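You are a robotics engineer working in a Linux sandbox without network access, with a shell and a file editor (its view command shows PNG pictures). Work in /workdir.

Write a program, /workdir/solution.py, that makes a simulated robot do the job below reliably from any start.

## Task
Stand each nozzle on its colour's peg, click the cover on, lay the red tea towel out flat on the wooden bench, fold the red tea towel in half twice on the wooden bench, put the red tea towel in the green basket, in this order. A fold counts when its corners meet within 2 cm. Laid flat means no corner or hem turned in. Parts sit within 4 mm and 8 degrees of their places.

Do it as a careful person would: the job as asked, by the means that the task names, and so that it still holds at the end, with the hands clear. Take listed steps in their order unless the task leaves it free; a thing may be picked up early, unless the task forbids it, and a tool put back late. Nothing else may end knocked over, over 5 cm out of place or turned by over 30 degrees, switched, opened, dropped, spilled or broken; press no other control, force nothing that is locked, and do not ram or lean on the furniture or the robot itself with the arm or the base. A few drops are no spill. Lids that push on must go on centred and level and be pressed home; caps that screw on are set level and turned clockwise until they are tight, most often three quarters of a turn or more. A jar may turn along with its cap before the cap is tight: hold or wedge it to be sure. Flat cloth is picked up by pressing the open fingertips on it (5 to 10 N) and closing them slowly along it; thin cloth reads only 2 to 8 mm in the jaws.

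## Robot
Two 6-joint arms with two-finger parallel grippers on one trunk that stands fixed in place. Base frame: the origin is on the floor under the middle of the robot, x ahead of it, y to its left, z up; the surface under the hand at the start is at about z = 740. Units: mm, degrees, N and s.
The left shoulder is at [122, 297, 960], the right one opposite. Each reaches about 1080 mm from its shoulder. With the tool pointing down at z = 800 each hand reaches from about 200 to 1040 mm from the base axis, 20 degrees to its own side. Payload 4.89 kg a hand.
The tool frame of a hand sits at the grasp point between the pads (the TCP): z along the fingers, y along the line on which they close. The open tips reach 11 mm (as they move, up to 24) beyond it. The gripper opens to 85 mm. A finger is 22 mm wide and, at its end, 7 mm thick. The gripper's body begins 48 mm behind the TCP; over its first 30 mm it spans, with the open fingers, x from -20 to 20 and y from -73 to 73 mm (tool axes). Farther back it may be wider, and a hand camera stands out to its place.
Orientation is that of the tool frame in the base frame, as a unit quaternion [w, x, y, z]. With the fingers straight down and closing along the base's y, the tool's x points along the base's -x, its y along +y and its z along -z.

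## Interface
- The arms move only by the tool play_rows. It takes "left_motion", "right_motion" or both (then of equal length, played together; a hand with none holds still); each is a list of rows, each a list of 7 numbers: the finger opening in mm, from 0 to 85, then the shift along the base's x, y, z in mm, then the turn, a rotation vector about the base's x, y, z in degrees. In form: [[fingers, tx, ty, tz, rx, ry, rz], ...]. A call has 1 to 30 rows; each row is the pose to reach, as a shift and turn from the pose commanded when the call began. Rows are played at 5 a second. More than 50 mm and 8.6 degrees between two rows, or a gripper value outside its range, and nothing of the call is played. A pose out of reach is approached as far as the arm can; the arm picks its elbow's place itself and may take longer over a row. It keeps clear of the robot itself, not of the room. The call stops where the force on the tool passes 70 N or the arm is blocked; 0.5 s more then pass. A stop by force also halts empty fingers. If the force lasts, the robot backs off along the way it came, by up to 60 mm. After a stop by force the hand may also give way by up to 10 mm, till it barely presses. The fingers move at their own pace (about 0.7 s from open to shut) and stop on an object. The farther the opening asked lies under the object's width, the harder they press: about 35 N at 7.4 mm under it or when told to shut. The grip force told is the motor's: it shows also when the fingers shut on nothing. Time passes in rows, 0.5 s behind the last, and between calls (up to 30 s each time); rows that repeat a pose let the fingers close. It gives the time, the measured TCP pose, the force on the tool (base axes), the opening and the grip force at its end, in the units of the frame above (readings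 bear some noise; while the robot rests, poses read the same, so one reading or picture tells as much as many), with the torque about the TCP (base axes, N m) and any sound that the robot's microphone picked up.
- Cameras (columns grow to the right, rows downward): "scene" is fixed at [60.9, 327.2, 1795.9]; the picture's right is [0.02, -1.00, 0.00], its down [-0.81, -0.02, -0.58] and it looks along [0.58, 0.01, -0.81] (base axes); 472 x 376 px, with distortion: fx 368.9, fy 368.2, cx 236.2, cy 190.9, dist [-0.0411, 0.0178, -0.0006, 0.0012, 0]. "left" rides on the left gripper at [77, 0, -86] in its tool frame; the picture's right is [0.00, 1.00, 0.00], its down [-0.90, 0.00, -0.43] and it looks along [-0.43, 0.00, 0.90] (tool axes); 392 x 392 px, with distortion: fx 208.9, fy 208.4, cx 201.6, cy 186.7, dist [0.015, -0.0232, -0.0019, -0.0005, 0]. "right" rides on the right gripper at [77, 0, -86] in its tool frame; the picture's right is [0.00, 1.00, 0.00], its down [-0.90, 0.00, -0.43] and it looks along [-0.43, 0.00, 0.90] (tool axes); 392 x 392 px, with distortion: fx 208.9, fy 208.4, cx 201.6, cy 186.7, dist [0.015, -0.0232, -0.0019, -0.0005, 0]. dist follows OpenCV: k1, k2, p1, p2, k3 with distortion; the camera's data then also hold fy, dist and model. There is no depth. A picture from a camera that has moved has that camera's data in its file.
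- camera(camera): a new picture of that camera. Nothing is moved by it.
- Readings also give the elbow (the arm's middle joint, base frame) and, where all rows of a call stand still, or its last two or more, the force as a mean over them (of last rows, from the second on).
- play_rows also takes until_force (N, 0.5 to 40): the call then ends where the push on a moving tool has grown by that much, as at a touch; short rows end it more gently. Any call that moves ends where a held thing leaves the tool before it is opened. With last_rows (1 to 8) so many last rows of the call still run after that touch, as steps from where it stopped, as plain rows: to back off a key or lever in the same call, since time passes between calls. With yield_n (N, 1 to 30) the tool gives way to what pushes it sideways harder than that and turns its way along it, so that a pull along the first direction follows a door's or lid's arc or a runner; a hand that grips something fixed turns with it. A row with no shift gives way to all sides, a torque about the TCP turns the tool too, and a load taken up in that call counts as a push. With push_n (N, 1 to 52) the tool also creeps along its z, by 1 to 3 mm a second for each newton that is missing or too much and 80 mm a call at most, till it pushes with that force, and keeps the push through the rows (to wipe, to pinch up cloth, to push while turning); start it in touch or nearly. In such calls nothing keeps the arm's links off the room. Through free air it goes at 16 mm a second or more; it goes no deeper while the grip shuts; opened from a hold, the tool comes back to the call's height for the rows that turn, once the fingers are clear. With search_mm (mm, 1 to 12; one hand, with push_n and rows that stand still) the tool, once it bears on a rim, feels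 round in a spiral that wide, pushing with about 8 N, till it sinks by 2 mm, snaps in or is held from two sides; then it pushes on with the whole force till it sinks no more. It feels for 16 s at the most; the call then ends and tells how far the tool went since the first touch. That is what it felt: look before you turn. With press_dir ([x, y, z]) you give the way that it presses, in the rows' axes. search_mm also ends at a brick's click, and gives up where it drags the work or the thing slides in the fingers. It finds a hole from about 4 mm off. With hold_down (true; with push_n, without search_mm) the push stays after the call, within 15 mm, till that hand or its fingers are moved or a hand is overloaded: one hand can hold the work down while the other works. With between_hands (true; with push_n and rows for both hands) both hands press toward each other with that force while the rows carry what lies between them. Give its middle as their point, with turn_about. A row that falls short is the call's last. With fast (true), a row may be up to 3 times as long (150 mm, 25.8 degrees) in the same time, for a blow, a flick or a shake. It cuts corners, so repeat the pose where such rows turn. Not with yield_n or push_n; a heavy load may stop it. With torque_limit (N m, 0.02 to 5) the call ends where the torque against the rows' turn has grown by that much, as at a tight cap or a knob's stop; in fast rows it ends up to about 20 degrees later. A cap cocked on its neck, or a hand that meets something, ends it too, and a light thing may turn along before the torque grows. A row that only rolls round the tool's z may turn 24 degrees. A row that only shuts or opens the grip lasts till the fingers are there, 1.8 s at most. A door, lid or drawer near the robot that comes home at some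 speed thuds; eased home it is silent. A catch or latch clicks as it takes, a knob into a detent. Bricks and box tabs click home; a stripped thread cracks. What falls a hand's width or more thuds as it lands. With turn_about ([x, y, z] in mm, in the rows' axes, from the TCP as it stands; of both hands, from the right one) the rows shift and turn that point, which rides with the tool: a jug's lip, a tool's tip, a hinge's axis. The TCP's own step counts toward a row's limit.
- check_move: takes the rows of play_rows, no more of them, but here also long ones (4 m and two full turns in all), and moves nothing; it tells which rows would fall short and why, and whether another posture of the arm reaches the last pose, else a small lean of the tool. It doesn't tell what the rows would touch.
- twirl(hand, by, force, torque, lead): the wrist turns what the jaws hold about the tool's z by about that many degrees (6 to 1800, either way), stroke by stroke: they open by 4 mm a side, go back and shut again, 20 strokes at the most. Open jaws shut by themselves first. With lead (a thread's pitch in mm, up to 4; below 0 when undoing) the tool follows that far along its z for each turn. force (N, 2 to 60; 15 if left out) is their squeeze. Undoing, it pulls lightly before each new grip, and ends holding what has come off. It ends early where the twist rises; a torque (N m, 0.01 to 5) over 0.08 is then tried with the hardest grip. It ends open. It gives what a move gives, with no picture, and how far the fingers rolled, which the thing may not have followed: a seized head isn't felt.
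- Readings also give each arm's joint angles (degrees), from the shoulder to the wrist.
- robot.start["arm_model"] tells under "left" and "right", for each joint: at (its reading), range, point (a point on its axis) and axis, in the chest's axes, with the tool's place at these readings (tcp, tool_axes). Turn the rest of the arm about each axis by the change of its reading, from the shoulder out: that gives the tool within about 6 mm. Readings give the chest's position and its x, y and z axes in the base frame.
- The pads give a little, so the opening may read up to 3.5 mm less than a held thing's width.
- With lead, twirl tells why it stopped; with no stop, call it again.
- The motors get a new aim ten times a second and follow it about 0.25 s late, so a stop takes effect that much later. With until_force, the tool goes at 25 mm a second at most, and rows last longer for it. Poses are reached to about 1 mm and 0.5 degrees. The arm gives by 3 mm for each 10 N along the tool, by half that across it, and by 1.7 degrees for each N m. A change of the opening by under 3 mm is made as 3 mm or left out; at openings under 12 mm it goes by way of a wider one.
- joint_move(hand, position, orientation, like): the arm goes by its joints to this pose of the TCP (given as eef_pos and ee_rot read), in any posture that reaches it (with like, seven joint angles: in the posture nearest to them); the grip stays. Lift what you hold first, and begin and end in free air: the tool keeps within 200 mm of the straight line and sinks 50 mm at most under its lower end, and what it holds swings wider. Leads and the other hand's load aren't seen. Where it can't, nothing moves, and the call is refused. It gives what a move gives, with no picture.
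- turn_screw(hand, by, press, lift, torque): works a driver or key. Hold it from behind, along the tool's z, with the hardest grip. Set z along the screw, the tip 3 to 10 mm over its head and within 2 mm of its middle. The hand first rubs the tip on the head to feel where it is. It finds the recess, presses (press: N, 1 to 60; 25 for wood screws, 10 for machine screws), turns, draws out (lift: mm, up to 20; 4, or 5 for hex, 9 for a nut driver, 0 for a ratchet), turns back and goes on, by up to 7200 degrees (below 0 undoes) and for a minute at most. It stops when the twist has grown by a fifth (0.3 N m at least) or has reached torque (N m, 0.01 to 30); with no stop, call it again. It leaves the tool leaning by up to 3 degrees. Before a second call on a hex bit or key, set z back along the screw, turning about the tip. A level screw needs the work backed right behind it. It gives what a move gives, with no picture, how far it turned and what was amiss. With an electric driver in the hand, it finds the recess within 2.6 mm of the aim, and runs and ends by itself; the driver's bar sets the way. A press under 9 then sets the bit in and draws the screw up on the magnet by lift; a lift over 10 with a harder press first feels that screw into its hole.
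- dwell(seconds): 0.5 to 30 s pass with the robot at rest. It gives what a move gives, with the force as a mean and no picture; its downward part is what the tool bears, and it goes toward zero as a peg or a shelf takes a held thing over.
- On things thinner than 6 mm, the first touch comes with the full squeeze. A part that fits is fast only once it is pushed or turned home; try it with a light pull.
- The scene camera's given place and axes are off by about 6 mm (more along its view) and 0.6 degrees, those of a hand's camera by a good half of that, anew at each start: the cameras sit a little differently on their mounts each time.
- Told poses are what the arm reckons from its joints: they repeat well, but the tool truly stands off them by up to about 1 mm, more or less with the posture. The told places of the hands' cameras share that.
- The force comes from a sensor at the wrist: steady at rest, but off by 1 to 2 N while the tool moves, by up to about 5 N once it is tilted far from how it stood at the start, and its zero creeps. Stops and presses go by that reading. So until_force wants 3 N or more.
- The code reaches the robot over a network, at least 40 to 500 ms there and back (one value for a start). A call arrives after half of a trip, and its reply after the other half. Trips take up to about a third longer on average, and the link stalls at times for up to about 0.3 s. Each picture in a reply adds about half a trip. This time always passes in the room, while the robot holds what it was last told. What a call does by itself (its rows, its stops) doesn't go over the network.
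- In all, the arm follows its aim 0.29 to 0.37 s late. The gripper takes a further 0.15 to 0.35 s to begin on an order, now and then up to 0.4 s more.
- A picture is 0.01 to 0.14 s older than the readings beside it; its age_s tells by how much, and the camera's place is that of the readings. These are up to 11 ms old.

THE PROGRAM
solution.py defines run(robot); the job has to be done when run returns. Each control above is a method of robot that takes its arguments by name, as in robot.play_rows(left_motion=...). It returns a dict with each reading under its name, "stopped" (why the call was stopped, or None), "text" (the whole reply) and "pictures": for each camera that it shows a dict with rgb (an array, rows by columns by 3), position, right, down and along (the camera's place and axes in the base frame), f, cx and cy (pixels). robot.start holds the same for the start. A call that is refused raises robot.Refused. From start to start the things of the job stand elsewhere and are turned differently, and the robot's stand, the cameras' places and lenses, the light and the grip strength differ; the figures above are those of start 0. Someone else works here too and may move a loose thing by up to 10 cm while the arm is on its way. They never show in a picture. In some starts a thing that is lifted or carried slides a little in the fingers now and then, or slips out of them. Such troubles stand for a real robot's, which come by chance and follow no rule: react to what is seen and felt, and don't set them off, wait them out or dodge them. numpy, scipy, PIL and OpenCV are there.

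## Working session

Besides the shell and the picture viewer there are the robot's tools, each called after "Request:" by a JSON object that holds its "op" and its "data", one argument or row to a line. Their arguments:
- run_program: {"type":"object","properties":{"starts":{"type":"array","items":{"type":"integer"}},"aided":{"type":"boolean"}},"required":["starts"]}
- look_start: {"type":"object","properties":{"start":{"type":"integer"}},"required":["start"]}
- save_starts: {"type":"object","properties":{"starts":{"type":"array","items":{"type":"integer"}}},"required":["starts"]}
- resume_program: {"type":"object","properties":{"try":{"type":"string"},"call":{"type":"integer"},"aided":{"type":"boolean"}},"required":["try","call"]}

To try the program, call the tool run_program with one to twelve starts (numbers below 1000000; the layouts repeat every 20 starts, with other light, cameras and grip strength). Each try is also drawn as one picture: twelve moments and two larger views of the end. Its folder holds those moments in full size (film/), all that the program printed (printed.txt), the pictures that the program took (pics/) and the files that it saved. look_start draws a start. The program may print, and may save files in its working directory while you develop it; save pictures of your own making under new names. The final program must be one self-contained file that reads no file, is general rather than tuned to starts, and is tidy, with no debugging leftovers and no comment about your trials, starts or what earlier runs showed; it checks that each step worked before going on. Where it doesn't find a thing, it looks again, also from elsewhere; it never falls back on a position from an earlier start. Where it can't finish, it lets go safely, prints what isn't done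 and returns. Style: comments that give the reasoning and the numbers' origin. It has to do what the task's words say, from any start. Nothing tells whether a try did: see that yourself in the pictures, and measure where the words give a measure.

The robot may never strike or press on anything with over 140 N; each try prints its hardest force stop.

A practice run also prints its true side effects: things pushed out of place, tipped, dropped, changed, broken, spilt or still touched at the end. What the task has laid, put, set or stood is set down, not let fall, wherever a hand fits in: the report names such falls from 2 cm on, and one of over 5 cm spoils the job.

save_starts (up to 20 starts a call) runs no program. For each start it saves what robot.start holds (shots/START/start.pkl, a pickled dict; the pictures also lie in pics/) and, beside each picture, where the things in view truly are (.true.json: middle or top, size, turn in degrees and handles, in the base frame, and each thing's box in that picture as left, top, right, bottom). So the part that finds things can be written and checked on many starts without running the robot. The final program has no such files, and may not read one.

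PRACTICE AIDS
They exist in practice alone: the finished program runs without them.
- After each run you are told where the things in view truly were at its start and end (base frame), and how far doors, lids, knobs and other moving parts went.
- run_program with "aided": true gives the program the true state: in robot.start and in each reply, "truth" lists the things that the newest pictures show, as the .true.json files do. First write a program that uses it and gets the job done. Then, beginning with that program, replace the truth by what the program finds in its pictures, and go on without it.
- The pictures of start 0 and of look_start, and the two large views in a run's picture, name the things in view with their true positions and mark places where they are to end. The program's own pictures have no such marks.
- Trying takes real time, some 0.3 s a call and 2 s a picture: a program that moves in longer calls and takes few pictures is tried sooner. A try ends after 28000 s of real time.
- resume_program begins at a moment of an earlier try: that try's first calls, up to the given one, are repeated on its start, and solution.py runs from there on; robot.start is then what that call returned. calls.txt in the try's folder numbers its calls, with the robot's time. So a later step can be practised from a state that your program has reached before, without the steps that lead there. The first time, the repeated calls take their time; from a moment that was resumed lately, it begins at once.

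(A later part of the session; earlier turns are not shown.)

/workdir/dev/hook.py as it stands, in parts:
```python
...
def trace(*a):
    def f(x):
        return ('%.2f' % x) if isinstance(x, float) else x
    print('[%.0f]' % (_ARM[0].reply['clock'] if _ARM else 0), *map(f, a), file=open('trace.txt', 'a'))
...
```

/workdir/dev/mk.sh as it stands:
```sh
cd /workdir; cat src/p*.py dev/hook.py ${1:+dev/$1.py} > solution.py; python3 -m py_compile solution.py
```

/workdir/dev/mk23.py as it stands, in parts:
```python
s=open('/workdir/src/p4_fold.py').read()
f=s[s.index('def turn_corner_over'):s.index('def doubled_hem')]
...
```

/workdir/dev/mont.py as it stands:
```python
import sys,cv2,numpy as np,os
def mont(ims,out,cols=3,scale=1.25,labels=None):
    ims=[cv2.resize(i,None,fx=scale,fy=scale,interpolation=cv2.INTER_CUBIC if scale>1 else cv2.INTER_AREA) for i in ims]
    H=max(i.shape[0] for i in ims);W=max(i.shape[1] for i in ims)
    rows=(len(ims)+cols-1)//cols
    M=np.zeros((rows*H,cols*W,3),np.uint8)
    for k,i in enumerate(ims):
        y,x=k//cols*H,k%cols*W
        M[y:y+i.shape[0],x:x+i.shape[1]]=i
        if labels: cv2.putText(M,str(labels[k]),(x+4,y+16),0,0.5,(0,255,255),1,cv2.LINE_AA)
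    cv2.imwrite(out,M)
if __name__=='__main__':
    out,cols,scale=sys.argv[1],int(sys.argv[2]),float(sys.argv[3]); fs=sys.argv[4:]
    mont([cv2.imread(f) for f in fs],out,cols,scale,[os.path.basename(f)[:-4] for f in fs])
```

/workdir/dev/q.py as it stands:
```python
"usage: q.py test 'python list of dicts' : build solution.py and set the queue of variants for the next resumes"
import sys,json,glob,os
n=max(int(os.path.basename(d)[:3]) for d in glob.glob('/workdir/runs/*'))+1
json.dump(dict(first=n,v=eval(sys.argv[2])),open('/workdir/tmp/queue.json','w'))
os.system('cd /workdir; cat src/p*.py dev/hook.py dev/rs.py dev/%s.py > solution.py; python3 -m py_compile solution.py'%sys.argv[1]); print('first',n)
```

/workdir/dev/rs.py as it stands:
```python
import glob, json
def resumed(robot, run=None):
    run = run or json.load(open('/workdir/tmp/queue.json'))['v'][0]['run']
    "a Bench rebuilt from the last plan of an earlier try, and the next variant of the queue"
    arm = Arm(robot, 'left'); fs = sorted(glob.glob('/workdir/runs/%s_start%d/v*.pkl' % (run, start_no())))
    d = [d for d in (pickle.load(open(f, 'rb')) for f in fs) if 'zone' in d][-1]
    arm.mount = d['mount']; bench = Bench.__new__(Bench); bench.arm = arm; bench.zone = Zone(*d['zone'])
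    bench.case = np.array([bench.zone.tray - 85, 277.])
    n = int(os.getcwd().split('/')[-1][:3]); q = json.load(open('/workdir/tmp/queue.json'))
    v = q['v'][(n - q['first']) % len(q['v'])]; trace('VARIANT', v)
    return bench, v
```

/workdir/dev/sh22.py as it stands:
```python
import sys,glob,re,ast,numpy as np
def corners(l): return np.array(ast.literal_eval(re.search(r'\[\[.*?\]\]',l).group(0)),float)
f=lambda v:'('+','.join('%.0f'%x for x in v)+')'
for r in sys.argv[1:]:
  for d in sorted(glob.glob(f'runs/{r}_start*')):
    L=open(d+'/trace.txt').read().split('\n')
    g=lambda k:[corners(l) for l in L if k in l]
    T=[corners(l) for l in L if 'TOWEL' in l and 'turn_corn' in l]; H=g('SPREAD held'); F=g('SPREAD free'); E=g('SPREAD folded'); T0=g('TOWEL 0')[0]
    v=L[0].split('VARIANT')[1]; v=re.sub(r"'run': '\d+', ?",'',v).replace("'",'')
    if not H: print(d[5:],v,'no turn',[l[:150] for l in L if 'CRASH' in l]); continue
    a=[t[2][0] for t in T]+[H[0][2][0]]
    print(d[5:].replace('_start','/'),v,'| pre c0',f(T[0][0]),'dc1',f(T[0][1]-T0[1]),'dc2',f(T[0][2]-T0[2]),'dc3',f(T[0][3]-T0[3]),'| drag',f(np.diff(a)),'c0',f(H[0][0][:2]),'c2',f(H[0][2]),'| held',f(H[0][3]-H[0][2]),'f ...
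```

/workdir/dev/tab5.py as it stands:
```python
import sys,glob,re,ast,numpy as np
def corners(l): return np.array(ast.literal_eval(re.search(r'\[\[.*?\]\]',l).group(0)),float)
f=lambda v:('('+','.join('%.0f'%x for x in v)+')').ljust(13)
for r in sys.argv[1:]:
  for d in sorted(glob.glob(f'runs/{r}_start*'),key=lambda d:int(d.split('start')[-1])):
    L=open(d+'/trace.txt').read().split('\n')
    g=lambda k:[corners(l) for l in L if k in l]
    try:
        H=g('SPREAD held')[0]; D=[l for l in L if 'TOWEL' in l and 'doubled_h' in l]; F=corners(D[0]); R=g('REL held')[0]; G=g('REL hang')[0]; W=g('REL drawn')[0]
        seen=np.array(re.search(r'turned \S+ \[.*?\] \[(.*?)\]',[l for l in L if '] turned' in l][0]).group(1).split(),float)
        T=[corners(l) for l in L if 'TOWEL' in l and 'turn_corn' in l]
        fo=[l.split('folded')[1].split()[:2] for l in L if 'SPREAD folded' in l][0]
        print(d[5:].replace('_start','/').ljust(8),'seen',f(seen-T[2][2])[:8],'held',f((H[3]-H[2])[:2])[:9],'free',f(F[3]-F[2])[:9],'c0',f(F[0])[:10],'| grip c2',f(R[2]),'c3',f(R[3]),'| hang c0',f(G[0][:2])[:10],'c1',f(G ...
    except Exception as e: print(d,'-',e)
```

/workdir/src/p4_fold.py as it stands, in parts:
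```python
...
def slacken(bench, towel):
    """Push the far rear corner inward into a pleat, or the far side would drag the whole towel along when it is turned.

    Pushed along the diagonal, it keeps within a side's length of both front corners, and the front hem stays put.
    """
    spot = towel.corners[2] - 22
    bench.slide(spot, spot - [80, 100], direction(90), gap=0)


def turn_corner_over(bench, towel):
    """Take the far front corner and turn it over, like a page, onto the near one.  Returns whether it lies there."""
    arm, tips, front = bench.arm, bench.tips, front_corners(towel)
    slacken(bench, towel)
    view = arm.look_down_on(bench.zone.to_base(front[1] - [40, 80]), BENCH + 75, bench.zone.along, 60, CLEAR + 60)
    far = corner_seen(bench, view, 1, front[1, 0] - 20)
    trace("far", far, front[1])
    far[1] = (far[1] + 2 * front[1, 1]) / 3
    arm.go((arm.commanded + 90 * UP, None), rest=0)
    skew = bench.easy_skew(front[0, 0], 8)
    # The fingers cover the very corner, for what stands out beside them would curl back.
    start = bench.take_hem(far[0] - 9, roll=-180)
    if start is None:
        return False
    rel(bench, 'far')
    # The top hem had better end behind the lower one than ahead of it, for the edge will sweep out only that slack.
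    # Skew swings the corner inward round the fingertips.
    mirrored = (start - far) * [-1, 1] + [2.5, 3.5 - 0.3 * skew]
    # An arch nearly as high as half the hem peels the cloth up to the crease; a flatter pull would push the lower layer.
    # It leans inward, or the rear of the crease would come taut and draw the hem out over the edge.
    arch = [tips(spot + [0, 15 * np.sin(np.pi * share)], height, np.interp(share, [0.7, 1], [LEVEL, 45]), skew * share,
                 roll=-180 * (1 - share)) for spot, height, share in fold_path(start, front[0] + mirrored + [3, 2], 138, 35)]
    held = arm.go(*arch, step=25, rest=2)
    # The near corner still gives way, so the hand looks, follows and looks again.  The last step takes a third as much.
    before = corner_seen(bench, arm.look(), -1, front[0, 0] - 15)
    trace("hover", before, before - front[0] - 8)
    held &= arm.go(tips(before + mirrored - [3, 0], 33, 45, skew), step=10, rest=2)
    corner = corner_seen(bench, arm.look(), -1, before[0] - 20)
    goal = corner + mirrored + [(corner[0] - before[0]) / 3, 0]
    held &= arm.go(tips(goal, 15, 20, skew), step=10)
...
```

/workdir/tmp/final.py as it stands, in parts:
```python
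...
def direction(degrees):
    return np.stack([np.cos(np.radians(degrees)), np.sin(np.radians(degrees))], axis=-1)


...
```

View /tmp/m.jpg

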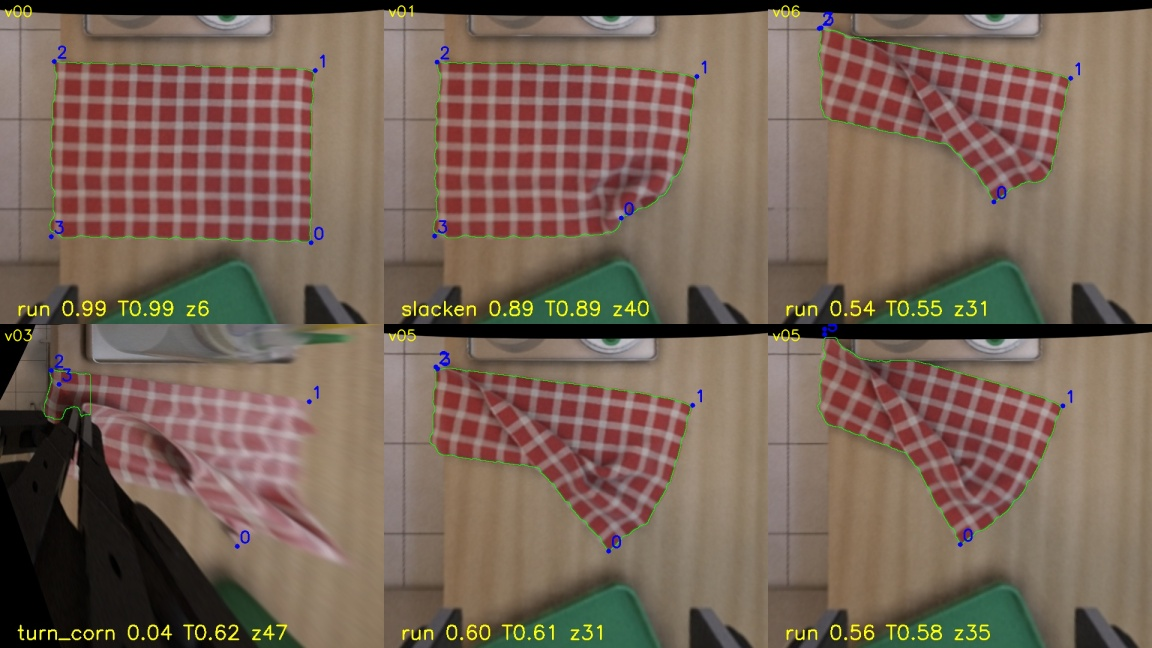

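```bash
cd /workdir && python3 dev/q.py g23 "[dict(run='144',top=130,lean=15,by=[-105,-80],all=1),dict(run='144',top=130,lean=15,by=[-120,-100],all=1),dict(run='144',top=130,lean=15,by=[-90,-65])]"
```

```text
first 148
```

Request:
{"op": "resume_program", "data": {
  "try": "144_start98",
  "call": 83,
  "aided": true
}}

```text
start 98: the program ran to its end; ended at 287 s after 53 calls; force stops 0; side effects: none; picture: runs/148_start98/film.png
truly, at the start (base frame, mm): red piping nozzle middle [477.0, 197.0, 766.0], turned -135.0 degrees; orange piping nozzle middle [368.0, 222.0, 766.0], turned -135.0 degrees; yellow piping nozzle middle [544.0, 130.0, 766.0], turned -135.0 degrees; green piping nozzle middle [410.0, 264.0, 766.0], turned -135.0 degrees; blue piping nozzle middle [502.0, 88.0, 766.0], turned -135.0 degrees; purple piping nozzle middle [435.0, 155.0, 766.0], turned -135.0 degrees; case cover middle [504.0, 334.0, 784.0], turned -135.0 degrees; red tea towel middle [741.0, 460.0, 759.0], its own corners [[838.0, 461.0, 741.0], [822.0, 387.0, 741.0], [622.0, 502.0, 741.0], [749.0, 606.0, 741.0]], 26% lying open; wooden bench top [890.0, 327.0, 740.0], turned -135.0 degrees; towel basket top [974.0, 676.0, 744.0], turned -159.0 degrees; nozzle tray middle [511.0, 231.0, 746.0], turned -135.0 degrees; nozzle case middle [614.0, 224.0, 765.0], turned -135.0 degrees; nozzle leaflet middle [891.0, -49.0, 873.0], turned -139.0 degrees
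truly, at the end (base frame, mm): red piping nozzle middle [477.0, 197.0, 766.0], turned -135.0 degrees; orange piping nozzle middle [368.0, 222.0, 766.0], turned -135.0 degrees; yellow piping nozzle middle [544.0, 130.0, 766.0], turned -135.0 degrees; green piping nozzle middle [410.0, 264.0, 766.0], turned -135.0 degrees; blue piping nozzle middle [502.0, 88.0, 766.0], turned -135.0 degrees; purple piping nozzle middle [435.0, 155.0, 766.0], turned -135.0 degrees; case cover middle [504.0, 334.0, 784.0], turned -135.0 degrees; red tea towel middle [636.0, 495.0, 746.0], its own corners [[517.0, 517.0, 741.0], [515.0, 507.0, 741.0], [506.0, 514.0, 745.0], [515.0, 506.0, 757.0]], 26% lying open; wooden bench top [890.0, 327.0, 740.0], turned -135.0 degrees; towel basket top [986.0, 686.0, 744.0], turned -160.0 degrees; nozzle case middle [614.0, 224.0, 765.0], turned -135.0 degrees
```

Request:
{"op": "resume_program", "data": {
  "try": "144_start98",
  "call": 83,
  "aided": true
}}

```text
start 98: the program ran to its end; ended at 278 s after 48 calls; force stops 0; side effects: none; picture: runs/149_start98/film.png
truly, at the start (base frame, mm): red piping nozzle middle [477.0, 197.0, 766.0], turned -135.0 degrees; orange piping nozzle middle [368.0, 222.0, 766.0], turned -135.0 degrees; yellow piping nozzle middle [544.0, 130.0, 766.0], turned -135.0 degrees; green piping nozzle middle [410.0, 264.0, 766.0], turned -135.0 degrees; blue piping nozzle middle [502.0, 88.0, 766.0], turned -135.0 degrees; purple piping nozzle middle [435.0, 155.0, 766.0], turned -135.0 degrees; case cover middle [504.0, 334.0, 784.0], turned -135.0 degrees; red tea towel middle [741.0, 460.0, 759.0], its own corners [[838.0, 461.0, 741.0], [822.0, 387.0, 741.0], [622.0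, 502.0, 741.0], [749.0, 606.0, 741.0]], 26% lying open; wooden bench top [890.0, 327.0, 740.0], turned -135.0 degrees; towel basket top [974.0, 676.0, 744.0], turned -159.0 degrees; nozzle tray middle [511.0, 231.0, 746.0], turned -135.0 degrees; nozzle case middle [614.0, 224.0, 765.0], turned -135.0 degrees; nozzle leaflet middle [891.0, -49.0, 873.0], turned -139.0 degrees
truly, at the end (base frame, mm): red piping nozzle middle [477.0, 197.0, 766.0], turned -135.0 degrees; orange piping nozzle middle [368.0, 222.0, 766.0], turned -135.0 degrees; yellow piping nozzle middle [544.0, 130.0, 766.0], turned -135.0 degrees; green piping nozzle middle [410.0, 264.0, 766.0], turned -135.0 degrees; blue piping nozzle middle [502.0, 88.0, 766.0], turned -135.0 degrees; purple piping nozzle middle [435.0, 155.0, 766.0], turned -135.0 degrees; case cover middle [504.0, 334.0, 784.0], turned -135.0 degrees; red tea towel middle [638.0, 499.0, 745.0], its own corners [[517.0, 518.0, 741.0], [516.0, 514.0, 742.0], [512.0, 516.0, 747.0], [516.0, 513.0, 754.0]], 26% lying open; wooden bench top [890.0, 327.0, 740.0], turned -135.0 degrees; towel basket top [986.0, 686.0, 744.0], turned -160.0 degrees; nozzle case middle [614.0, 224.0, 765.0], turned -135.0 degrees
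```

Request:
{"op": "resume_program", "data": {
  "try": "144_start98",
  "call": 83,
  "aided": true
}}

```text
start 98: the program ran to its end; ended at 229 s after 27 calls; force stops 0; side effects: none; picture: runs/150_start98/film.png
truly, at the start (base frame, mm): red piping nozzle middle [477.0, 197.0, 766.0], turned -135.0 degrees; orange piping nozzle middle [368.0, 222.0, 766.0], turned -135.0 degrees; yellow piping nozzle middle [544.0, 130.0, 766.0], turned -135.0 degrees; green piping nozzle middle [410.0, 264.0, 766.0], turned -135.0 degrees; blue piping nozzle middle [502.0, 88.0, 766.0], turned -135.0 degrees; purple piping nozzle middle [435.0, 155.0, 766.0], turned -135.0 degrees; case cover middle [504.0, 334.0, 784.0], turned -135.0 degrees; red tea towel middle [741.0, 460.0, 759.0], its own corners [[838.0, 461.0, 741.0], [822.0, 387.0, 741.0], [622.0, 502.0, 741.0], [749.0, 606.0, 741.0]], 26% lying open; wooden bench top [890.0, 327.0, 740.0], turned -135.0 degrees; towel basket top [974.0, 676.0, 744.0], turned -159.0 degrees; nozzle tray middle [511.0, 231.0, 746.0], turned -135.0 degrees; nozzle case middle [614.0, 224.0, 765.0], turned -135.0 degrees; nozzle leaflet middle [891.0, -49.0, 873.0], turned -139.0 degrees
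truly, at the end (base frame, mm): red piping nozzle middle [477.0, 197.0, 766.0], turned -135.0 degrees; orange piping nozzle middle [368.0, 222.0, 766.0], turned -135.0 degrees; yellow piping nozzle middle [544.0, 130.0, 766.0], turned -135.0 degrees; green piping nozzle middle [410.0, 264.0, 766.0], turned -135.0 degrees; blue piping nozzle middle [502.0, 88.0, 766.0], turned -135.0 degrees; purple piping nozzle middle [435.0, 155.0, 766.0], turned -135.0 degrees; case cover middle [504.0, 334.0, 784.0], turned -135.0 degrees; red tea towel middle [692.0, 443.0, 745.0], its own corners [[898.0, 502.0, 749.0], [819.0, 232.0, 741.0], [471.0, 490.0, 733.0], [480.0, 493.0, 760.0]], 62% lying open; wooden bench top [890.0, 327.0, 740.0], turned -135.0 degrees; towel basket top [986.0, 686.0, 744.0], turned -160.0 degrees; nozzle case middle [614.0, 224.0, 765.0], turned -135.0 degrees
```

```bash
cd /workdir; python3 dev/sh22.py 148 149 150; python3 dev/tab5.py 148 149; python3 dev/mont.py /tmp/m.jpg 3 0.6 runs/14[89]_start98/v05.jpg runs/150_start98/v05.jpg
```

```text
148/98  {top: 130, lean: 15, by: [-105, -80], all: 1} | pre c0 (52,339) dc1 (9,-2) dc2 (1,0) dc3 (1,2) | drag (-31,-13,-8) c0 (59,321) c2 (-199,-14,-10) | held (-3,5,28) free (-1,5,22) [' 12 20 ']
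149/98  {top: 130, lean: 15, by: [-120, -100], all: 1} | pre c0 (43,324) dc1 (17,-5) dc2 (2,-1) dc3 (2,8) | drag (-7,-2,0) c0 (70,323) c2 (-155,-13,1) | held (-6,11,16) free (2,5,16) [' 5 14 [']
150/98  {top: 130, lean: 15, by: [-90, -65]} | pre c0 (60,406) dc1 (9,-2) dc2 (1,0) dc3 (2,2) | drag (-11,-11,-8) c0 (132,280) c2 (-177,-14,-8) | held (-3,6,27) free (9,4,27) []
148/98   seen (-2,-2)  held (-3,5)    free (-1,5)    c0 (59,321)   | grip c2 (-49,-7,-4)   c3 (-49,7,8)     | hang c0 (-14,-20)  c1 (-46,-3)   | drawn d (9,-7)     12 20
149/98   seen (1,0)    held (-6,11)   free (2,5)     c0 (70,323)   | grip c2 (-47,-9,0)    c3 (-46,-2,8)    | hang c0 (-24,-1)   c1 (-42,2)    | drawn d (3,-2)     5 14
```

View /tmp/m.jpg

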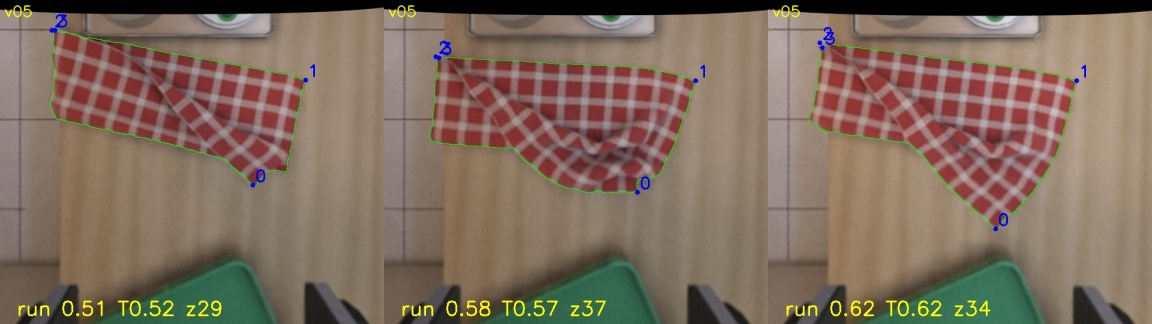

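```bash
cd /workdir && python3 - <<'EOF'
import glob,re,ast,numpy as np
def corners(l): return np.array(ast.literal_eval(re.search(r'\[\[.*?\]\]',l).group(0)),float)
vec=lambda l,i:np.array(re.findall(r'\[([^\[\]]*)\]',l)[i].split(),float)
out=[]
for d in sorted(glob.glob('runs/14[4-9]_start*')+glob.glob('runs/13[0-6]_start*')+glob.glob('runs/116_start*')):
    L=open(d+'/trace.txt').read().split('\n')
    try:
        t=corners([l for l in L if 'TOWEL' in l and 'turn_corn' in l][0])[3]; f=[l for l in L if '] far ' in l][0]
        out.append((t[1],vec(f,1)[1]-t[1],vec(f,2)[1]-t[1],vec(f,1)[0]-t[0]))
    except Exception as e: pass
out=np.array(sorted(out)); print(out.round().astype(int).T)
EOF
```

```text
[[-18 -17 -17 -17 -17 -17 -16 -15 -15 -15 -15 -15 -15 -15 -15 -15 -14 -14
  -14 -14 -14 -14 -14 -14 -13 -13 -12 -12 -12 -10 -10 -10 -10  -6  -1  19]
 [  0  -3  -3  -2  -2   2   2  -7  -7  -5  -3  -3  -2   0   0   1  -8  -7
   -7  -7  -6  -6  -3  -3  -2  -1  -5  -2   1  -9  -9  -6  -1   1   0 -11]
 [  2   0   0   0   0   2  -1  -2  -1  -2  -2  -2  -2  -1  -2  -2  -4  -3
   -3  -3  -3  -3  -3  -3  -2  -3  -5  -5  -5  -7  -6  -6  -6 -11 -16 -36]
 [ -1  -2  -4  -2  -2  -3  -2  -5  -4  -4  -2  -2  -3  -1  -2  -3  -1  -6
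   -4  -3  -2  -4  -2  -4  -3  -3  -3  -3  -2  -3  -1   0  -4  -4  -2 -38]]
```

```bash
cd /workdir && python3 - <<'EOF'
s=open('src/p4_fold.py').read()
s=s.replace("spot - [80, 100], direction(90)","spot - [115, 110], direction(90)")
s=s.replace("[3, 2], 138, 35)","[3, 2], 132, 35)")
s=s.replace('''    far[1] = (far[1] + 2 * front[1, 1]) / 3
''','''    # Droop makes the overhang seem up to 8 mm longer.  Where it seems shorter, the pleat has drawn the corner in.
    far[1] = max(far[1] - 2, (far[1] + 2 * front[1, 1]) / 3)
''')
open('src/p4_fold.py','w').write(s)
EOF
sh dev/mk.sh t7
```

```text
(no output)
```

Request:
{"op": "run_program", "data": {
  "starts": [78,89,90,91,93,94,96,97,98,99,101,111],
  "aided": true
}}

```text
start 78: the program ran to its end; ended at 396 s after 182 calls; force stops 0; side effects: none; picture: runs/151_start78/film.png
truly, at the start (base frame, mm): red piping nozzle middle [477.0, 197.0, 766.0], turned -135.0 degrees; orange piping nozzle middle [368.0, 222.0, 766.0], turned -135.0 degrees; yellow piping nozzle middle [544.0, 130.0, 766.0], turned -135.0 degrees; green piping nozzle middle [410.0, 264.0, 766.0], turned -135.0 degrees; blue piping nozzle middle [502.0, 88.0, 766.0], turned -135.0 degrees; purple piping nozzle middle [435.0, 155.0, 766.0], turned -135.0 degrees; case cover middle [504.0, 334.0, 784.0], turned -135.0 degrees; red tea towel middle [741.0, 460.0, 759.0], its own corners [[838.0, 461.0, 741.0], [822.0, 387.0, 741.0], [622.0, 502.0, 741.0], [749.0, 606.0, 741.0]], 26% lying open; wooden bench top [890.0, 327.0, 740.0], turned -135.0 degrees; towel basket top [974.0, 676.0, 744.0], turned -159.0 degrees; nozzle leaflet middle [891.0, -49.0, 873.0], turned -139.0 degrees; nozzle case middle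 [614.0, 224.0, 765.0], turned -135.0 degrees; nozzle tray middle [511.0, 231.0, 746.0], turned -135.0 degrees
truly, at the end (base frame, mm): red piping nozzle middle [477.0, 197.0, 766.0], turned -135.0 degrees; orange piping nozzle middle [368.0, 222.0, 766.0], turned -135.0 degrees; yellow piping nozzle middle [544.0, 130.0, 766.0], turned -135.0 degrees; green piping nozzle middle [410.0, 264.0, 766.0], turned -135.0 degrees; blue piping nozzle middle [502.0, 88.0, 766.0], turned -135.0 degrees; purple piping nozzle middle [435.0, 155.0, 766.0], turned -135.0 degrees; case cover middle [504.0, 334.0, 784.0], turned -135.0 degrees; red tea towel middle [973.0, 700.0, 750.0], its own corners [[866.0, 758.0, 745.0], [865.0, 753.0, 746.0], [862.0, 757.0, 749.0], [867.0, 753.0, 756.0]], 26% lying open; wooden bench top [890.0, 327.0, 740.0], turned -135.0 degrees; towel basket top [983.0, 683.0, 744.0], turned -160.0 degrees; green basket middle [983.0, 683.0, 760.0], turned -160.0 degrees
truly, parts that move: door lever turns from 0 (shut) to 40 (open) degrees: -0 at the start, -0 to -0 on the way, -0 at the end

start 89: the program ran to its end; ended at 349 s after 170 calls; force stops 0; side effects: none; picture: runs/151_start89/film.png
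truly, at the start (base frame, mm): red piping nozzle middle [477.0, 197.0, 766.0], turned -135.0 degrees; orange piping nozzle middle [368.0, 222.0, 766.0], turned -135.0 degrees; yellow piping nozzle middle [544.0, 130.0, 766.0], turned -135.0 degrees; green piping nozzle middle [410.0, 264.0, 766.0], turned -135.0 degrees; blue piping nozzle middle [502.0, 88.0, 766.0], turned -135.0 degrees; purple piping nozzle middle [435.0, 155.0, 766.0], turned -135.0 degrees; case cover middle [504.0, 334.0, 784.0], turned -135.0 degrees; red tea towel middle [741.0, 460.0, 759.0], its own corners [[838.0, 461.0, 741.0], [822.0, 387.0, 741.0], [622.0, 502.0, 741.0], [749.0, 606.0, 741.0]], 26% lying open; wooden bench top [890.0, 327.0, 740.0], turned -135.0 degrees; towel basket top [987.0, 697.0, 744.0], turned -111.0 degrees; nozzle leaflet middle [840.0, -81.0, 873.0], turned -138.0 degrees; nozzle tray middle [511.0, 231.0, 746.0], turned -135.0 degrees; nozzle case middle [614.0, 224.0, 765.0], turned -135.0 degrees
truly, at the end (base frame, mm): red piping nozzle middle [477.0, 197.0, 766.0], turned -135.0 degrees; orange piping nozzle middle [368.0, 222.0, 766.0], turned -135.0 degrees; yellow piping nozzle middle [544.0, 130.0, 766.0], turned -135.0 degrees; green piping nozzle middle [410.0, 264.0, 766.0], turned -135.0 degrees; blue piping nozzle middle [502.0, 88.0, 766.0], turned -135.0 degrees; purple piping nozzle middle [435.0, 155.0, 766.0], turned -135.0 degrees; case cover middle [504.0, 334.0, 784.0], turned -135.0 degrees; red tea towel middle [971.0, 692.0, 748.0], its own corners [[851.0, 648.0, 745.0], [852.0, 651.0, 747.0], [852.0, 654.0, 748.0], [856.0, 650.0, 755.0]], 26% lying open; wooden bench top [890.0, 327.0, 740.0], turned -135.0 degrees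; towel basket top [987.0, 697.0, 744.0], turned -111.0 degrees

start 90: the program ran to its end; ended at 387 s after 189 calls; force stops 0; side effects: none; picture: runs/151_start90/film.png
truly, at the start (base frame, mm): red piping nozzle middle [477.0, 197.0, 766.0], turned -135.0 degrees; orange piping nozzle middle [368.0, 222.0, 766.0], turned -135.0 degrees; yellow piping nozzle middle [544.0, 130.0, 766.0], turned -135.0 degrees; green piping nozzle middle [410.0, 264.0, 766.0], turned -135.0 degrees; blue piping nozzle middle [502.0, 88.0, 766.0], turned -135.0 degrees; purple piping nozzle middle [435.0, 155.0, 766.0], turned -135.0 degrees; case cover middle [504.0, 334.0, 784.0], turned -135.0 degrees; red tea towel middle [741.0, 460.0, 759.0], its own corners [[838.0, 461.0, 741.0], [822.0, 387.0, 741.0], [622.0, 502.0, 741.0], [749.0, 606.0, 741.0]], 26% lying open; wooden bench top [890.0, 327.0, 740.0], turned -135.0 degrees; towel basket top [1013.0, 692.0, 744.0], turned -152.0 degrees; nozzle leaflet middle [800.0, -91.0, 873.0], turned -127.0 degrees; nozzle tray middle [511.0, 231.0, 746.0], turned -135.0 degrees; nozzle case middle [614.0, 224.0, 765.0], turned -135.0 degrees
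truly, at the end (base frame, mm): red piping nozzle middle [477.0, 197.0, 766.0], turned -135.0 degrees; orange piping nozzle middle [368.0, 222.0, 766.0], turned -135.0 degrees; yellow piping nozzle middle [544.0, 130.0, 766.0], turned -135.0 degrees; green piping nozzle middle [410.0, 264.0, 766.0], turned -135.0 degrees; blue piping nozzle middle [502.0, 88.0, 766.0], turned -135.0 degrees; purple piping nozzle middle [435.0, 155.0, 766.0], turned -135.0 degrees; case cover middle [504.0, 334.0, 784.0], turned -135.0 degrees; red tea towel middle [991.0, 686.0, 752.0], its own corners [[881.0, 741.0, 745.0], [880.0, 736.0, 746.0], [877.0, 741.0, 748.0], [881.0, 737.0, 757.0]], 24% lying open; wooden bench top [890.0, 327.0, 740.0], turned -135.0 degrees; towel basket top [1006.0, 685.0, 744.0], turned -152.0 degrees
truly, parts that move: door lever turns from 0 (shut) to 40 (open) degrees: -0 at the start, -0 to -0 on the way, -0 at the end

start 91: the program ran to its end; ended at 451 s after 203 calls; force stops 0; side effects: none; picture: runs/151_start91/film.png
truly, at the start (base frame, mm): red piping nozzle middle [583.0, 233.0, 766.0], turned -135.0 degrees; orange piping nozzle middle [474.0, 257.0, 766.0], turned -135.0 degrees; yellow piping nozzle middle [651.0, 165.0, 766.0], turned -135.0 degrees; green piping nozzle middle [516.0, 300.0, 766.0], turned -135.0 degrees; blue piping nozzle middle [608.0, 123.0, 766.0], turned -135.0 degrees; purple piping nozzle middle [541.0, 190.0, 766.0], turned -135.0 degrees; case cover middle [610.0, 370.0, 784.0], turned -135.0 degrees; red tea towel middle [846.0, 495.0, 759.0], its own corners [[944.0, 497.0, 741.0], [928.0, 422.0, 741.0], [731.0, 543.0, 741.0], [847.0, 643.0, 741.0]], 26%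 lying open; wooden bench top [996.0, 362.0, 740.0], turned -135.0 degrees; towel basket top [1039.0, 665.0, 744.0], turned -111.0 degrees; nozzle tray middle [617.0, 267.0, 746.0], turned -135.0 degrees; nozzle case middle [721.0, 260.0, 765.0], turned -135.0 degrees
truly, at the end (base frame, mm): red piping nozzle middle [583.0, 233.0, 766.0], turned -135.0 degrees; orange piping nozzle middle [474.0, 257.0, 766.0], turned -135.0 degrees; yellow piping nozzle middle [651.0, 165.0, 766.0], turned -135.0 degrees; green piping nozzle middle [516.0, 300.0, 766.0], turned -135.0 degrees; blue piping nozzle middle [608.0, 123.0, 766.0], turned -135.0 degrees; purple piping nozzle middle [541.0, 190.0, 766.0], turned -135.0 degrees; case cover middle [610.0, 370.0, 784.0], turned -135.0 degrees; red tea towel middle [1027.0, 667.0, 749.0], its own corners [[906.0, 628.0, 745.0], [907.0, 624.0, 746.0], [908.0, 629.0, 748.0], [912.0, 634.0, 757.0]], 26% lying open; wooden bench top [996.0, 362.0, 740.0], turned -135.0 degrees; towel basket top [1044.0, 669.0, 744.0], turned -111.0 degrees; green basket middle [1044.0, 669.0, 760.0], turned -111.0 degrees

start 93: the program ran to its end; ended at 353 s after 154 calls; force stops 0; side effects: none; picture: runs/151_start93/film.png
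truly, at the start (base frame, mm): red piping nozzle middle [513.0, 303.0, 766.0], turned -135.0 degrees; orange piping nozzle middle [403.0, 328.0, 766.0], turned -135.0 degrees; yellow piping nozzle middle [580.0, 236.0, 766.0], turned -135.0 degrees; green piping nozzle middle [445.0, 371.0, 766.0], turned -135.0 degrees; blue piping nozzle middle [537.0, 194.0, 766.0], turned -135.0 degrees; purple piping nozzle middle [470.0, 261.0, 766.0], turned -135.0 degrees; case cover middle [540.0, 441.0, 784.0], turned -135.0 degrees; red tea towel middle [777.0, 566.0, 759.0], its own corners [[874.0, 567.0, 741.0], [857.0, 493.0, 741.0], [657.0, 608.0, 741.0], [785.0, 712.0, 741.0]], 26% lying open; wooden bench top [925.0, 433.0, 740.0], turned -135.0 degrees; towel basket top [1006.0, 792.0, 744.0], turned -139.0 degrees; nozzle tray middle [547.0, 337.0, 746.0], turned -135.0 degrees; nozzle case middle [650.0, 330.0, 765.0], turned -135.0 degrees; nozzle leaflet middle [853.0, 34.0, 873.0], turned -138.0 degrees
truly, at the end (base frame, mm): red piping nozzle middle [513.0, 303.0, 766.0], turned -135.0 degrees; orange piping nozzle middle [403.0, 328.0, 766.0], turned -135.0 degrees; yellow piping nozzle middle [580.0, 236.0, 766.0], turned -135.0 degrees; green piping nozzle middle [445.0, 371.0, 766.0], turned -135.0 degrees; blue piping nozzle middle [537.0, 194.0, 766.0], turned -135.0 degrees; purple piping nozzle middle [470.0, 261.0, 766.0], turned -135.0 degrees; case cover middle [540.0, 441.0, 784.0], turned -135.0 degrees; red tea towel middle [962.0, 773.0, 748.0], its own corners [[839.0, 803.0, 745.0], [840.0, 799.0, 746.0], [838.0, 801.0, 753.0], [844.0, 799.0, 762.0]], 26% lying open; wooden bench top [925.0, 433.0, 740.0], turned -135.0 degrees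; towel basket top [989.0, 774.0, 744.0], turned -139.0 degrees; green basket middle [989.0, 774.0, 760.0], turned -139.0 degrees

start 94: the program ran to its end; ended at 374 s after 196 calls; force stops 0; side effects: none; picture: runs/151_start94/film.png
truly, at the start (base frame, mm): red piping nozzle middle [477.0, 197.0, 766.0], turned -135.0 degrees; orange piping nozzle middle [368.0, 222.0, 766.0], turned -135.0 degrees; yellow piping nozzle middle [544.0, 130.0, 766.0], turned -135.0 degrees; green piping nozzle middle [410.0, 264.0, 766.0], turned -135.0 degrees; blue piping nozzle middle [502.0, 88.0, 766.0], turned -135.0 degrees; purple piping nozzle middle [435.0, 155.0, 766.0], turned -135.0 degrees; case cover middle [504.0, 334.0, 784.0], turned -135.0 degrees; red tea towel middle [741.0, 460.0, 759.0], its own corners [[838.0, 461.0, 741.0], [822.0, 387.0, 741.0], [622.0, 502.0, 741.0], [749.0, 606.0, 741.0]], 26% lying open; wooden bench top [890.0, 327.0, 740.0], turned -135.0 degrees; towel basket top [963.0, 647.0, 744.0], turned -159.0 degrees; nozzle leaflet middle [855.0, -52.0, 873.0], turned -141.0 degrees; nozzle case middle [614.0, 224.0, 765.0], turned -135.0 degrees; nozzle tray middle [511.0, 231.0, 746.0], turned -135.0 degrees
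truly, at the end (base frame, mm): red piping nozzle middle [477.0, 197.0, 766.0], turned -135.0 degrees; orange piping nozzle middle [368.0, 222.0, 766.0], turned -135.0 degrees; yellow piping nozzle middle [544.0, 130.0, 766.0], turned -135.0 degrees; green piping nozzle middle [410.0, 264.0, 766.0], turned -135.0 degrees; blue piping nozzle middle [502.0, 88.0, 766.0], turned -135.0 degrees; purple piping nozzle middle [435.0, 155.0, 766.0], turned -135.0 degrees; case cover middle [504.0, 334.0, 784.0], turned -135.0 degrees; red tea towel middle [954.0, 662.0, 750.0], its own corners [[844.0, 722.0, 745.0], [843.0, 714.0, 746.0], [844.0, 720.0, 751.0], [842.0, 715.0, 756.0]], 26% lying open; wooden bench top [890.0, 327.0, 740.0], turned -135.0 degrees; towel basket top [967.0, 651.0, 744.0], turned -159.0 degrees; green basket middle [967.0, 651.0, 760.0], turned -159.0 degrees

start 96: the program ran to its end; ended at 438 s after 180 calls; force stops 0; side effects: none; picture: runs/151_start96/film.png
truly, at the start (base frame, mm): red piping nozzle middle [548.0, 268.0, 766.0], turned -135.0 degrees; orange piping nozzle middle [438.0, 293.0, 766.0], turned -135.0 degrees; yellow piping nozzle middle [615.0, 201.0, 766.0], turned -135.0 degrees; green piping nozzle middle [481.0, 335.0, 766.0], turned -135.0 degrees; blue piping nozzle middle [573.0, 158.0, 766.0], turned -135.0 degrees; purple piping nozzle middle [506.0, 226.0, 766.0], turned -135.0 degrees; case cover middle [575.0, 405.0, 784.0], turned -135.0 degrees; red tea towel middle [812.0, 530.0, 759.0], its own corners [[909.0, 532.0, 741.0], [893.0, 458.0, 741.0], [693.0, 573.0, 741.0], [820.0, 677.0, 741.0]], 26% lying open; wooden bench top [960.0, 397.0, 740.0], turned -135.0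 degrees; towel basket top [1008.0, 721.0, 744.0], turned -119.0 degrees; nozzle tray middle [582.0, 302.0, 746.0], turned -135.0 degrees; nozzle case middle [685.0, 295.0, 765.0], turned -135.0 degrees; nozzle leaflet middle [919.0, 23.0, 873.0], turned -136.0 degrees
truly, at the end (base frame, mm): red piping nozzle middle [548.0, 268.0, 766.0], turned -135.0 degrees; orange piping nozzle middle [438.0, 293.0, 766.0], turned -135.0 degrees; yellow piping nozzle middle [615.0, 201.0, 766.0], turned -135.0 degrees; green piping nozzle middle [481.0, 335.0, 766.0], turned -135.0 degrees; blue piping nozzle middle [573.0, 158.0, 766.0], turned -135.0 degrees; purple piping nozzle middle [506.0, 226.0, 766.0], turned -135.0 degrees; case cover middle [566.0, 372.0, 784.0], turned -135.0 degrees; red tea towel middle [991.0, 721.0, 754.0], its own corners [[879.0, 695.0, 745.0], [871.0, 723.0, 745.0], [870.0, 708.0, 754.0], [870.0, 713.0, 755.0]], 24% lying open; wooden bench top [960.0, 397.0, 740.0], turned -135.0 degrees; towel basket top [1012.0, 724.0, 744.0], turned -119.0 degrees; green basket middle [1012.0, 724.0, 760.0], turned -119.0 degrees

start 97: the program ran to its end; ended at 354 s after 186 calls; force stops 0; side effects: none; picture: runs/151_start97/film.png
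truly, at the start (base frame, mm): red piping nozzle middle [477.0, 197.0, 766.0], turned -135.0 degrees; orange piping nozzle middle [368.0, 222.0, 766.0], turned -135.0 degrees; yellow piping nozzle middle [544.0, 130.0, 766.0], turned -135.0 degrees; green piping nozzle middle [410.0, 264.0, 766.0], turned -135.0 degrees; blue piping nozzle middle [502.0, 88.0, 766.0], turned -135.0 degrees; purple piping nozzle middle [435.0, 155.0, 766.0], turned -135.0 degrees; case cover middle [504.0, 334.0, 784.0], turned -135.0 degrees; red tea towel middle [741.0, 460.0, 759.0], its own corners [[838.0, 461.0, 741.0], [822.0, 387.0, 741.0], [622.0, 502.0, 741.0], [749.0, 606.0, 741.0]], 26% lying open; wooden bench top [890.0, 327.0, 740.0], turned -135.0 degrees; towel basket top [955.0, 699.0, 744.0], turned -133.0 degrees; nozzle leaflet middle [824.0, -100.0, 873.0], turned -134.0 degrees; nozzle case middle [614.0, 224.0, 765.0], turned -135.0 degrees; nozzle tray middle [511.0, 231.0, 746.0], turned -135.0 degrees
truly, at the end (base frame, mm): red piping nozzle middle [477.0, 197.0, 766.0], turned -135.0 degrees; orange piping nozzle middle [368.0, 222.0, 766.0], turned -135.0 degrees; yellow piping nozzle middle [544.0, 130.0, 766.0], turned -135.0 degrees; green piping nozzle middle [410.0, 264.0, 766.0], turned -135.0 degrees; blue piping nozzle middle [502.0, 88.0, 766.0], turned -135.0 degrees; purple piping nozzle middle [435.0, 155.0, 766.0], turned -135.0 degrees; case cover middle [504.0, 334.0, 784.0], turned -135.0 degrees; red tea towel middle [936.0, 707.0, 752.0], its own corners [[815.0, 705.0, 748.0], [818.0, 699.0, 749.0], [812.0, 707.0, 751.0], [817.0, 707.0, 757.0]], 24% lying open; wooden bench top [890.0, 327.0, 740.0], turned -135.0 degrees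; towel basket top [955.0, 699.0, 744.0], turned -133.0 degrees; green basket middle [955.0, 699.0, 760.0], turned -133.0 degrees

start 98: the program ran to its end; ended at 791 s after 364 calls; force stops 0; side effects: none; picture: runs/151_start98/film.png
truly, at the start (base frame, mm): red piping nozzle middle [477.0, 197.0, 766.0], turned -135.0 degrees; orange piping nozzle middle [368.0, 222.0, 766.0], turned -135.0 degrees; yellow piping nozzle middle [544.0, 130.0, 766.0], turned -135.0 degrees; green piping nozzle middle [410.0, 264.0, 766.0], turned -135.0 degrees; blue piping nozzle middle [502.0, 88.0, 766.0], turned -135.0 degrees; purple piping nozzle middle [435.0, 155.0, 766.0], turned -135.0 degrees; case cover middle [504.0, 334.0, 784.0], turned -135.0 degrees; red tea towel middle [741.0, 460.0, 759.0], its own corners [[838.0, 461.0, 741.0], [822.0, 387.0, 741.0], [622.0, 502.0, 741.0], [749.0, 606.0, 741.0]], 26% lying open; wooden bench top [890.0, 327.0, 740.0], turned -135.0 degrees; towel basket top [974.0, 676.0, 744.0], turned -159.0 degrees; nozzle tray middle [511.0, 231.0, 746.0], turned -135.0 degrees; nozzle case middle [614.0, 224.0, 765.0], turned -135.0 degrees; nozzle leaflet middle [891.0, -49.0, 873.0], turned -139.0 degrees
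truly, at the end (base frame, mm): red piping nozzle middle [477.0, 197.0, 766.0], turned -135.0 degrees; orange piping nozzle middle [368.0, 222.0, 766.0], turned -135.0 degrees; yellow piping nozzle middle [544.0, 130.0, 766.0], turned -135.0 degrees; green piping nozzle middle [410.0, 264.0, 766.0], turned -135.0 degrees; blue piping nozzle middle [502.0, 88.0, 766.0], turned -135.0 degrees; purple piping nozzle middle [435.0, 155.0, 766.0], turned -135.0 degrees; case cover middle [504.0, 334.0, 784.0], turned -135.0 degrees; red tea towel middle [970.0, 703.0, 753.0], its own corners [[860.0, 762.0, 745.0], [862.0, 761.0, 747.0], [863.0, 763.0, 751.0], [865.0, 759.0, 756.0]], 24% lying open; wooden bench top [890.0, 327.0, 740.0], turned -135.0 degrees; towel basket top [987.0, 688.0, 744.0], turned -159.0 degrees
truly, parts that move: door lever turns from 0 (shut) to 40 (open) degrees: -0 at the start, -0 to -0 on the way, -0 at the end

start 99: the program ran to its end; ended at 413 s after 202 calls; force stops 0; side effects: none; picture: runs/151_start99/film.png
truly, at the start (base frame, mm): red piping nozzle middle [548.0, 127.0, 766.0], turned -135.0 degrees; orange piping nozzle middle [438.0, 151.0, 766.0], turned -135.0 degrees; yellow piping nozzle middle [615.0, 59.0, 766.0], turned -135.0 degrees; green piping nozzle middle [481.0, 194.0, 766.0], turned -135.0 degrees; blue piping nozzle middle [573.0, 17.0, 766.0], turned -135.0 degrees; purple piping nozzle middle [506.0, 84.0, 766.0], turned -135.0 degrees; case cover middle [575.0, 264.0, 784.0], turned -135.0 degrees; red tea towel middle [812.0, 389.0, 759.0], its own corners [[909.0, 390.0, 741.0], [893.0, 317.0, 741.0], [693.0, 431.0, 741.0], [820.0, 535.0, 741.0]], 26% lying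 open; wooden bench top [960.0, 256.0, 740.0], turned -135.0 degrees; towel basket top [970.0, 573.0, 744.0], turned -129.0 degrees; nozzle tray middle [582.0, 161.0, 746.0], turned -135.0 degrees; nozzle case middle [685.0, 153.0, 765.0], turned -135.0 degrees; nozzle leaflet middle [905.0, -156.0, 873.0], turned -140.0 degrees
truly, at the end (base frame, mm): red piping nozzle middle [548.0, 127.0, 766.0], turned -135.0 degrees; orange piping nozzle middle [438.0, 151.0, 766.0], turned -135.0 degrees; yellow piping nozzle middle [615.0, 59.0, 766.0], turned -135.0 degrees; green piping nozzle middle [481.0, 194.0, 766.0], turned -135.0 degrees; blue piping nozzle middle [573.0, 17.0, 766.0], turned -135.0 degrees; purple piping nozzle middle [506.0, 84.0, 766.0], turned -135.0 degrees; case cover middle [575.0, 264.0, 784.0], turned -135.0 degrees; red tea towel middle [958.0, 582.0, 750.0], its own corners [[835.0, 580.0, 745.0], [836.0, 570.0, 745.0], [833.0, 576.0, 750.0], [839.0, 575.0, 757.0]], 26% lying open; wooden bench top [960.0, 256.0, 740.0], turned -135.0 degrees; towel basket top [975.0, 577.0, 744.0], turned -130.0 degrees; green basket middle [975.0, 577.0, 760.0], turned -130.0 degrees

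start 101: the program ran to its end; ended at 384 s after 182 calls; force stops 0; side effects: none; picture: runs/151_start101/film.png
truly, at the start (base frame, mm): red piping nozzle middle [548.0, 127.0, 766.0], turned -135.0 degrees; orange piping nozzle middle [438.0, 151.0, 766.0], turned -135.0 degrees; yellow piping nozzle middle [615.0, 59.0, 766.0], turned -135.0 degrees; green piping nozzle middle [481.0, 194.0, 766.0], turned -135.0 degrees; blue piping nozzle middle [573.0, 17.0, 766.0], turned -135.0 degrees; purple piping nozzle middle [506.0, 84.0, 766.0], turned -135.0 degrees; case cover middle [575.0, 264.0, 784.0], turned -135.0 degrees; red tea towel middle [812.0, 389.0, 759.0], its own corners [[909.0, 390.0, 741.0], [893.0, 317.0, 741.0], [693.0, 431.0, 741.0], [820.0, 535.0, 741.0]], 26% lying open; wooden bench top [960.0, 256.0, 740.0], turned -135.0 degrees; towel basket top [1059.0, 611.0, 744.0], turned -147.0 degrees; nozzle case middle [685.0, 153.0, 765.0], turned -135.0 degrees; nozzle tray middle [582.0, 161.0, 746.0], turned -135.0 degrees; nozzle leaflet middle [932.0, -121.0, 873.0], turned -129.0 degrees
truly, at the end (base frame, mm): red piping nozzle middle [548.0, 127.0, 766.0], turned -135.0 degrees; orange piping nozzle middle [438.0, 151.0, 766.0], turned -135.0 degrees; yellow piping nozzle middle [615.0, 59.0, 766.0], turned -135.0 degrees; green piping nozzle middle [481.0, 194.0, 766.0], turned -135.0 degrees; blue piping nozzle middle [573.0, 17.0, 766.0], turned -135.0 degrees; purple piping nozzle middle [506.0, 84.0, 766.0], turned -135.0 degrees; case cover middle [575.0, 264.0, 784.0], turned -135.0 degrees; red tea towel middle [1022.0, 599.0, 749.0], its own corners [[901.0, 640.0, 745.0], [903.0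, 637.0, 747.0], [904.0, 637.0, 750.0], [906.0, 633.0, 758.0]], 26% lying open; wooden bench top [960.0, 256.0, 740.0], turned -135.0 degrees; towel basket top [1038.0, 591.0, 744.0], turned -147.0 degrees; green basket middle [1038.0, 591.0, 760.0], turned -147.0 degrees

start 111: the program ran to its end; ended at 404 s after 174 calls; force stops 0; side effects: none; picture: runs/151_start111/film.png
truly, at the start (base frame, mm): red piping nozzle middle [583.0, 233.0, 766.0], turned -135.0 degrees; orange piping nozzle middle [474.0, 257.0, 766.0], turned -135.0 degrees; yellow piping nozzle middle [651.0, 165.0, 766.0], turned -135.0 degrees; green piping nozzle middle [516.0, 300.0, 766.0], turned -135.0 degrees; blue piping nozzle middle [608.0, 123.0, 766.0], turned -135.0 degrees; purple piping nozzle middle [541.0, 190.0, 766.0], turned -135.0 degrees; case cover middle [610.0, 370.0, 784.0], turned -135.0 degrees; red tea towel middle [846.0, 495.0, 759.0], its own corners [[944.0, 497.0, 741.0], [928.0, 422.0, 741.0], [731.0, 543.0, 741.0], [847.0, 643.0, 741.0]], 26% lying open; wooden bench top [996.0, 362.0, 740.0], turned -135.0 degrees; towel basket top [1039.0, 665.0, 744.0], turned -111.0 degrees; nozzle tray middle [617.0, 267.0, 746.0], turned -135.0 degrees; nozzle case middle [721.0, 260.0, 765.0], turned -135.0 degrees; nozzle leaflet middle [969.0, -50.0, 873.0], turned -135.0 degrees
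truly, at the end (base frame, mm): red piping nozzle middle [583.0, 233.0, 766.0], turned -135.0 degrees; orange piping nozzle middle [474.0, 257.0, 766.0], turned -135.0 degrees; yellow piping nozzle middle [651.0, 165.0, 766.0], turned -135.0 degrees; green piping nozzle middle [516.0, 300.0, 766.0], turned -135.0 degrees; blue piping nozzle middle [608.0, 123.0, 766.0], turned -135.0 degrees; purple piping nozzle middle [541.0, 190.0, 766.0], turned -135.0 degrees; case cover middle [610.0, 370.0, 784.0], turned -135.0 degrees; red tea towel middle [1018.0, 657.0, 748.0], its own corners [[896.0, 625.0, 746.0], [897.0, 621.0, 747.0], [897.0, 620.0, 750.0], [904.0, 620.0, 759.0]], 26% lying open; wooden bench top [996.0, 362.0, 740.0], turned -135.0 degrees; towel basket top [1039.0, 665.0, 744.0], turned -111.0 degrees; green basket middle [1039.0, 665.0, 760.0], turned -111.0 degrees
```

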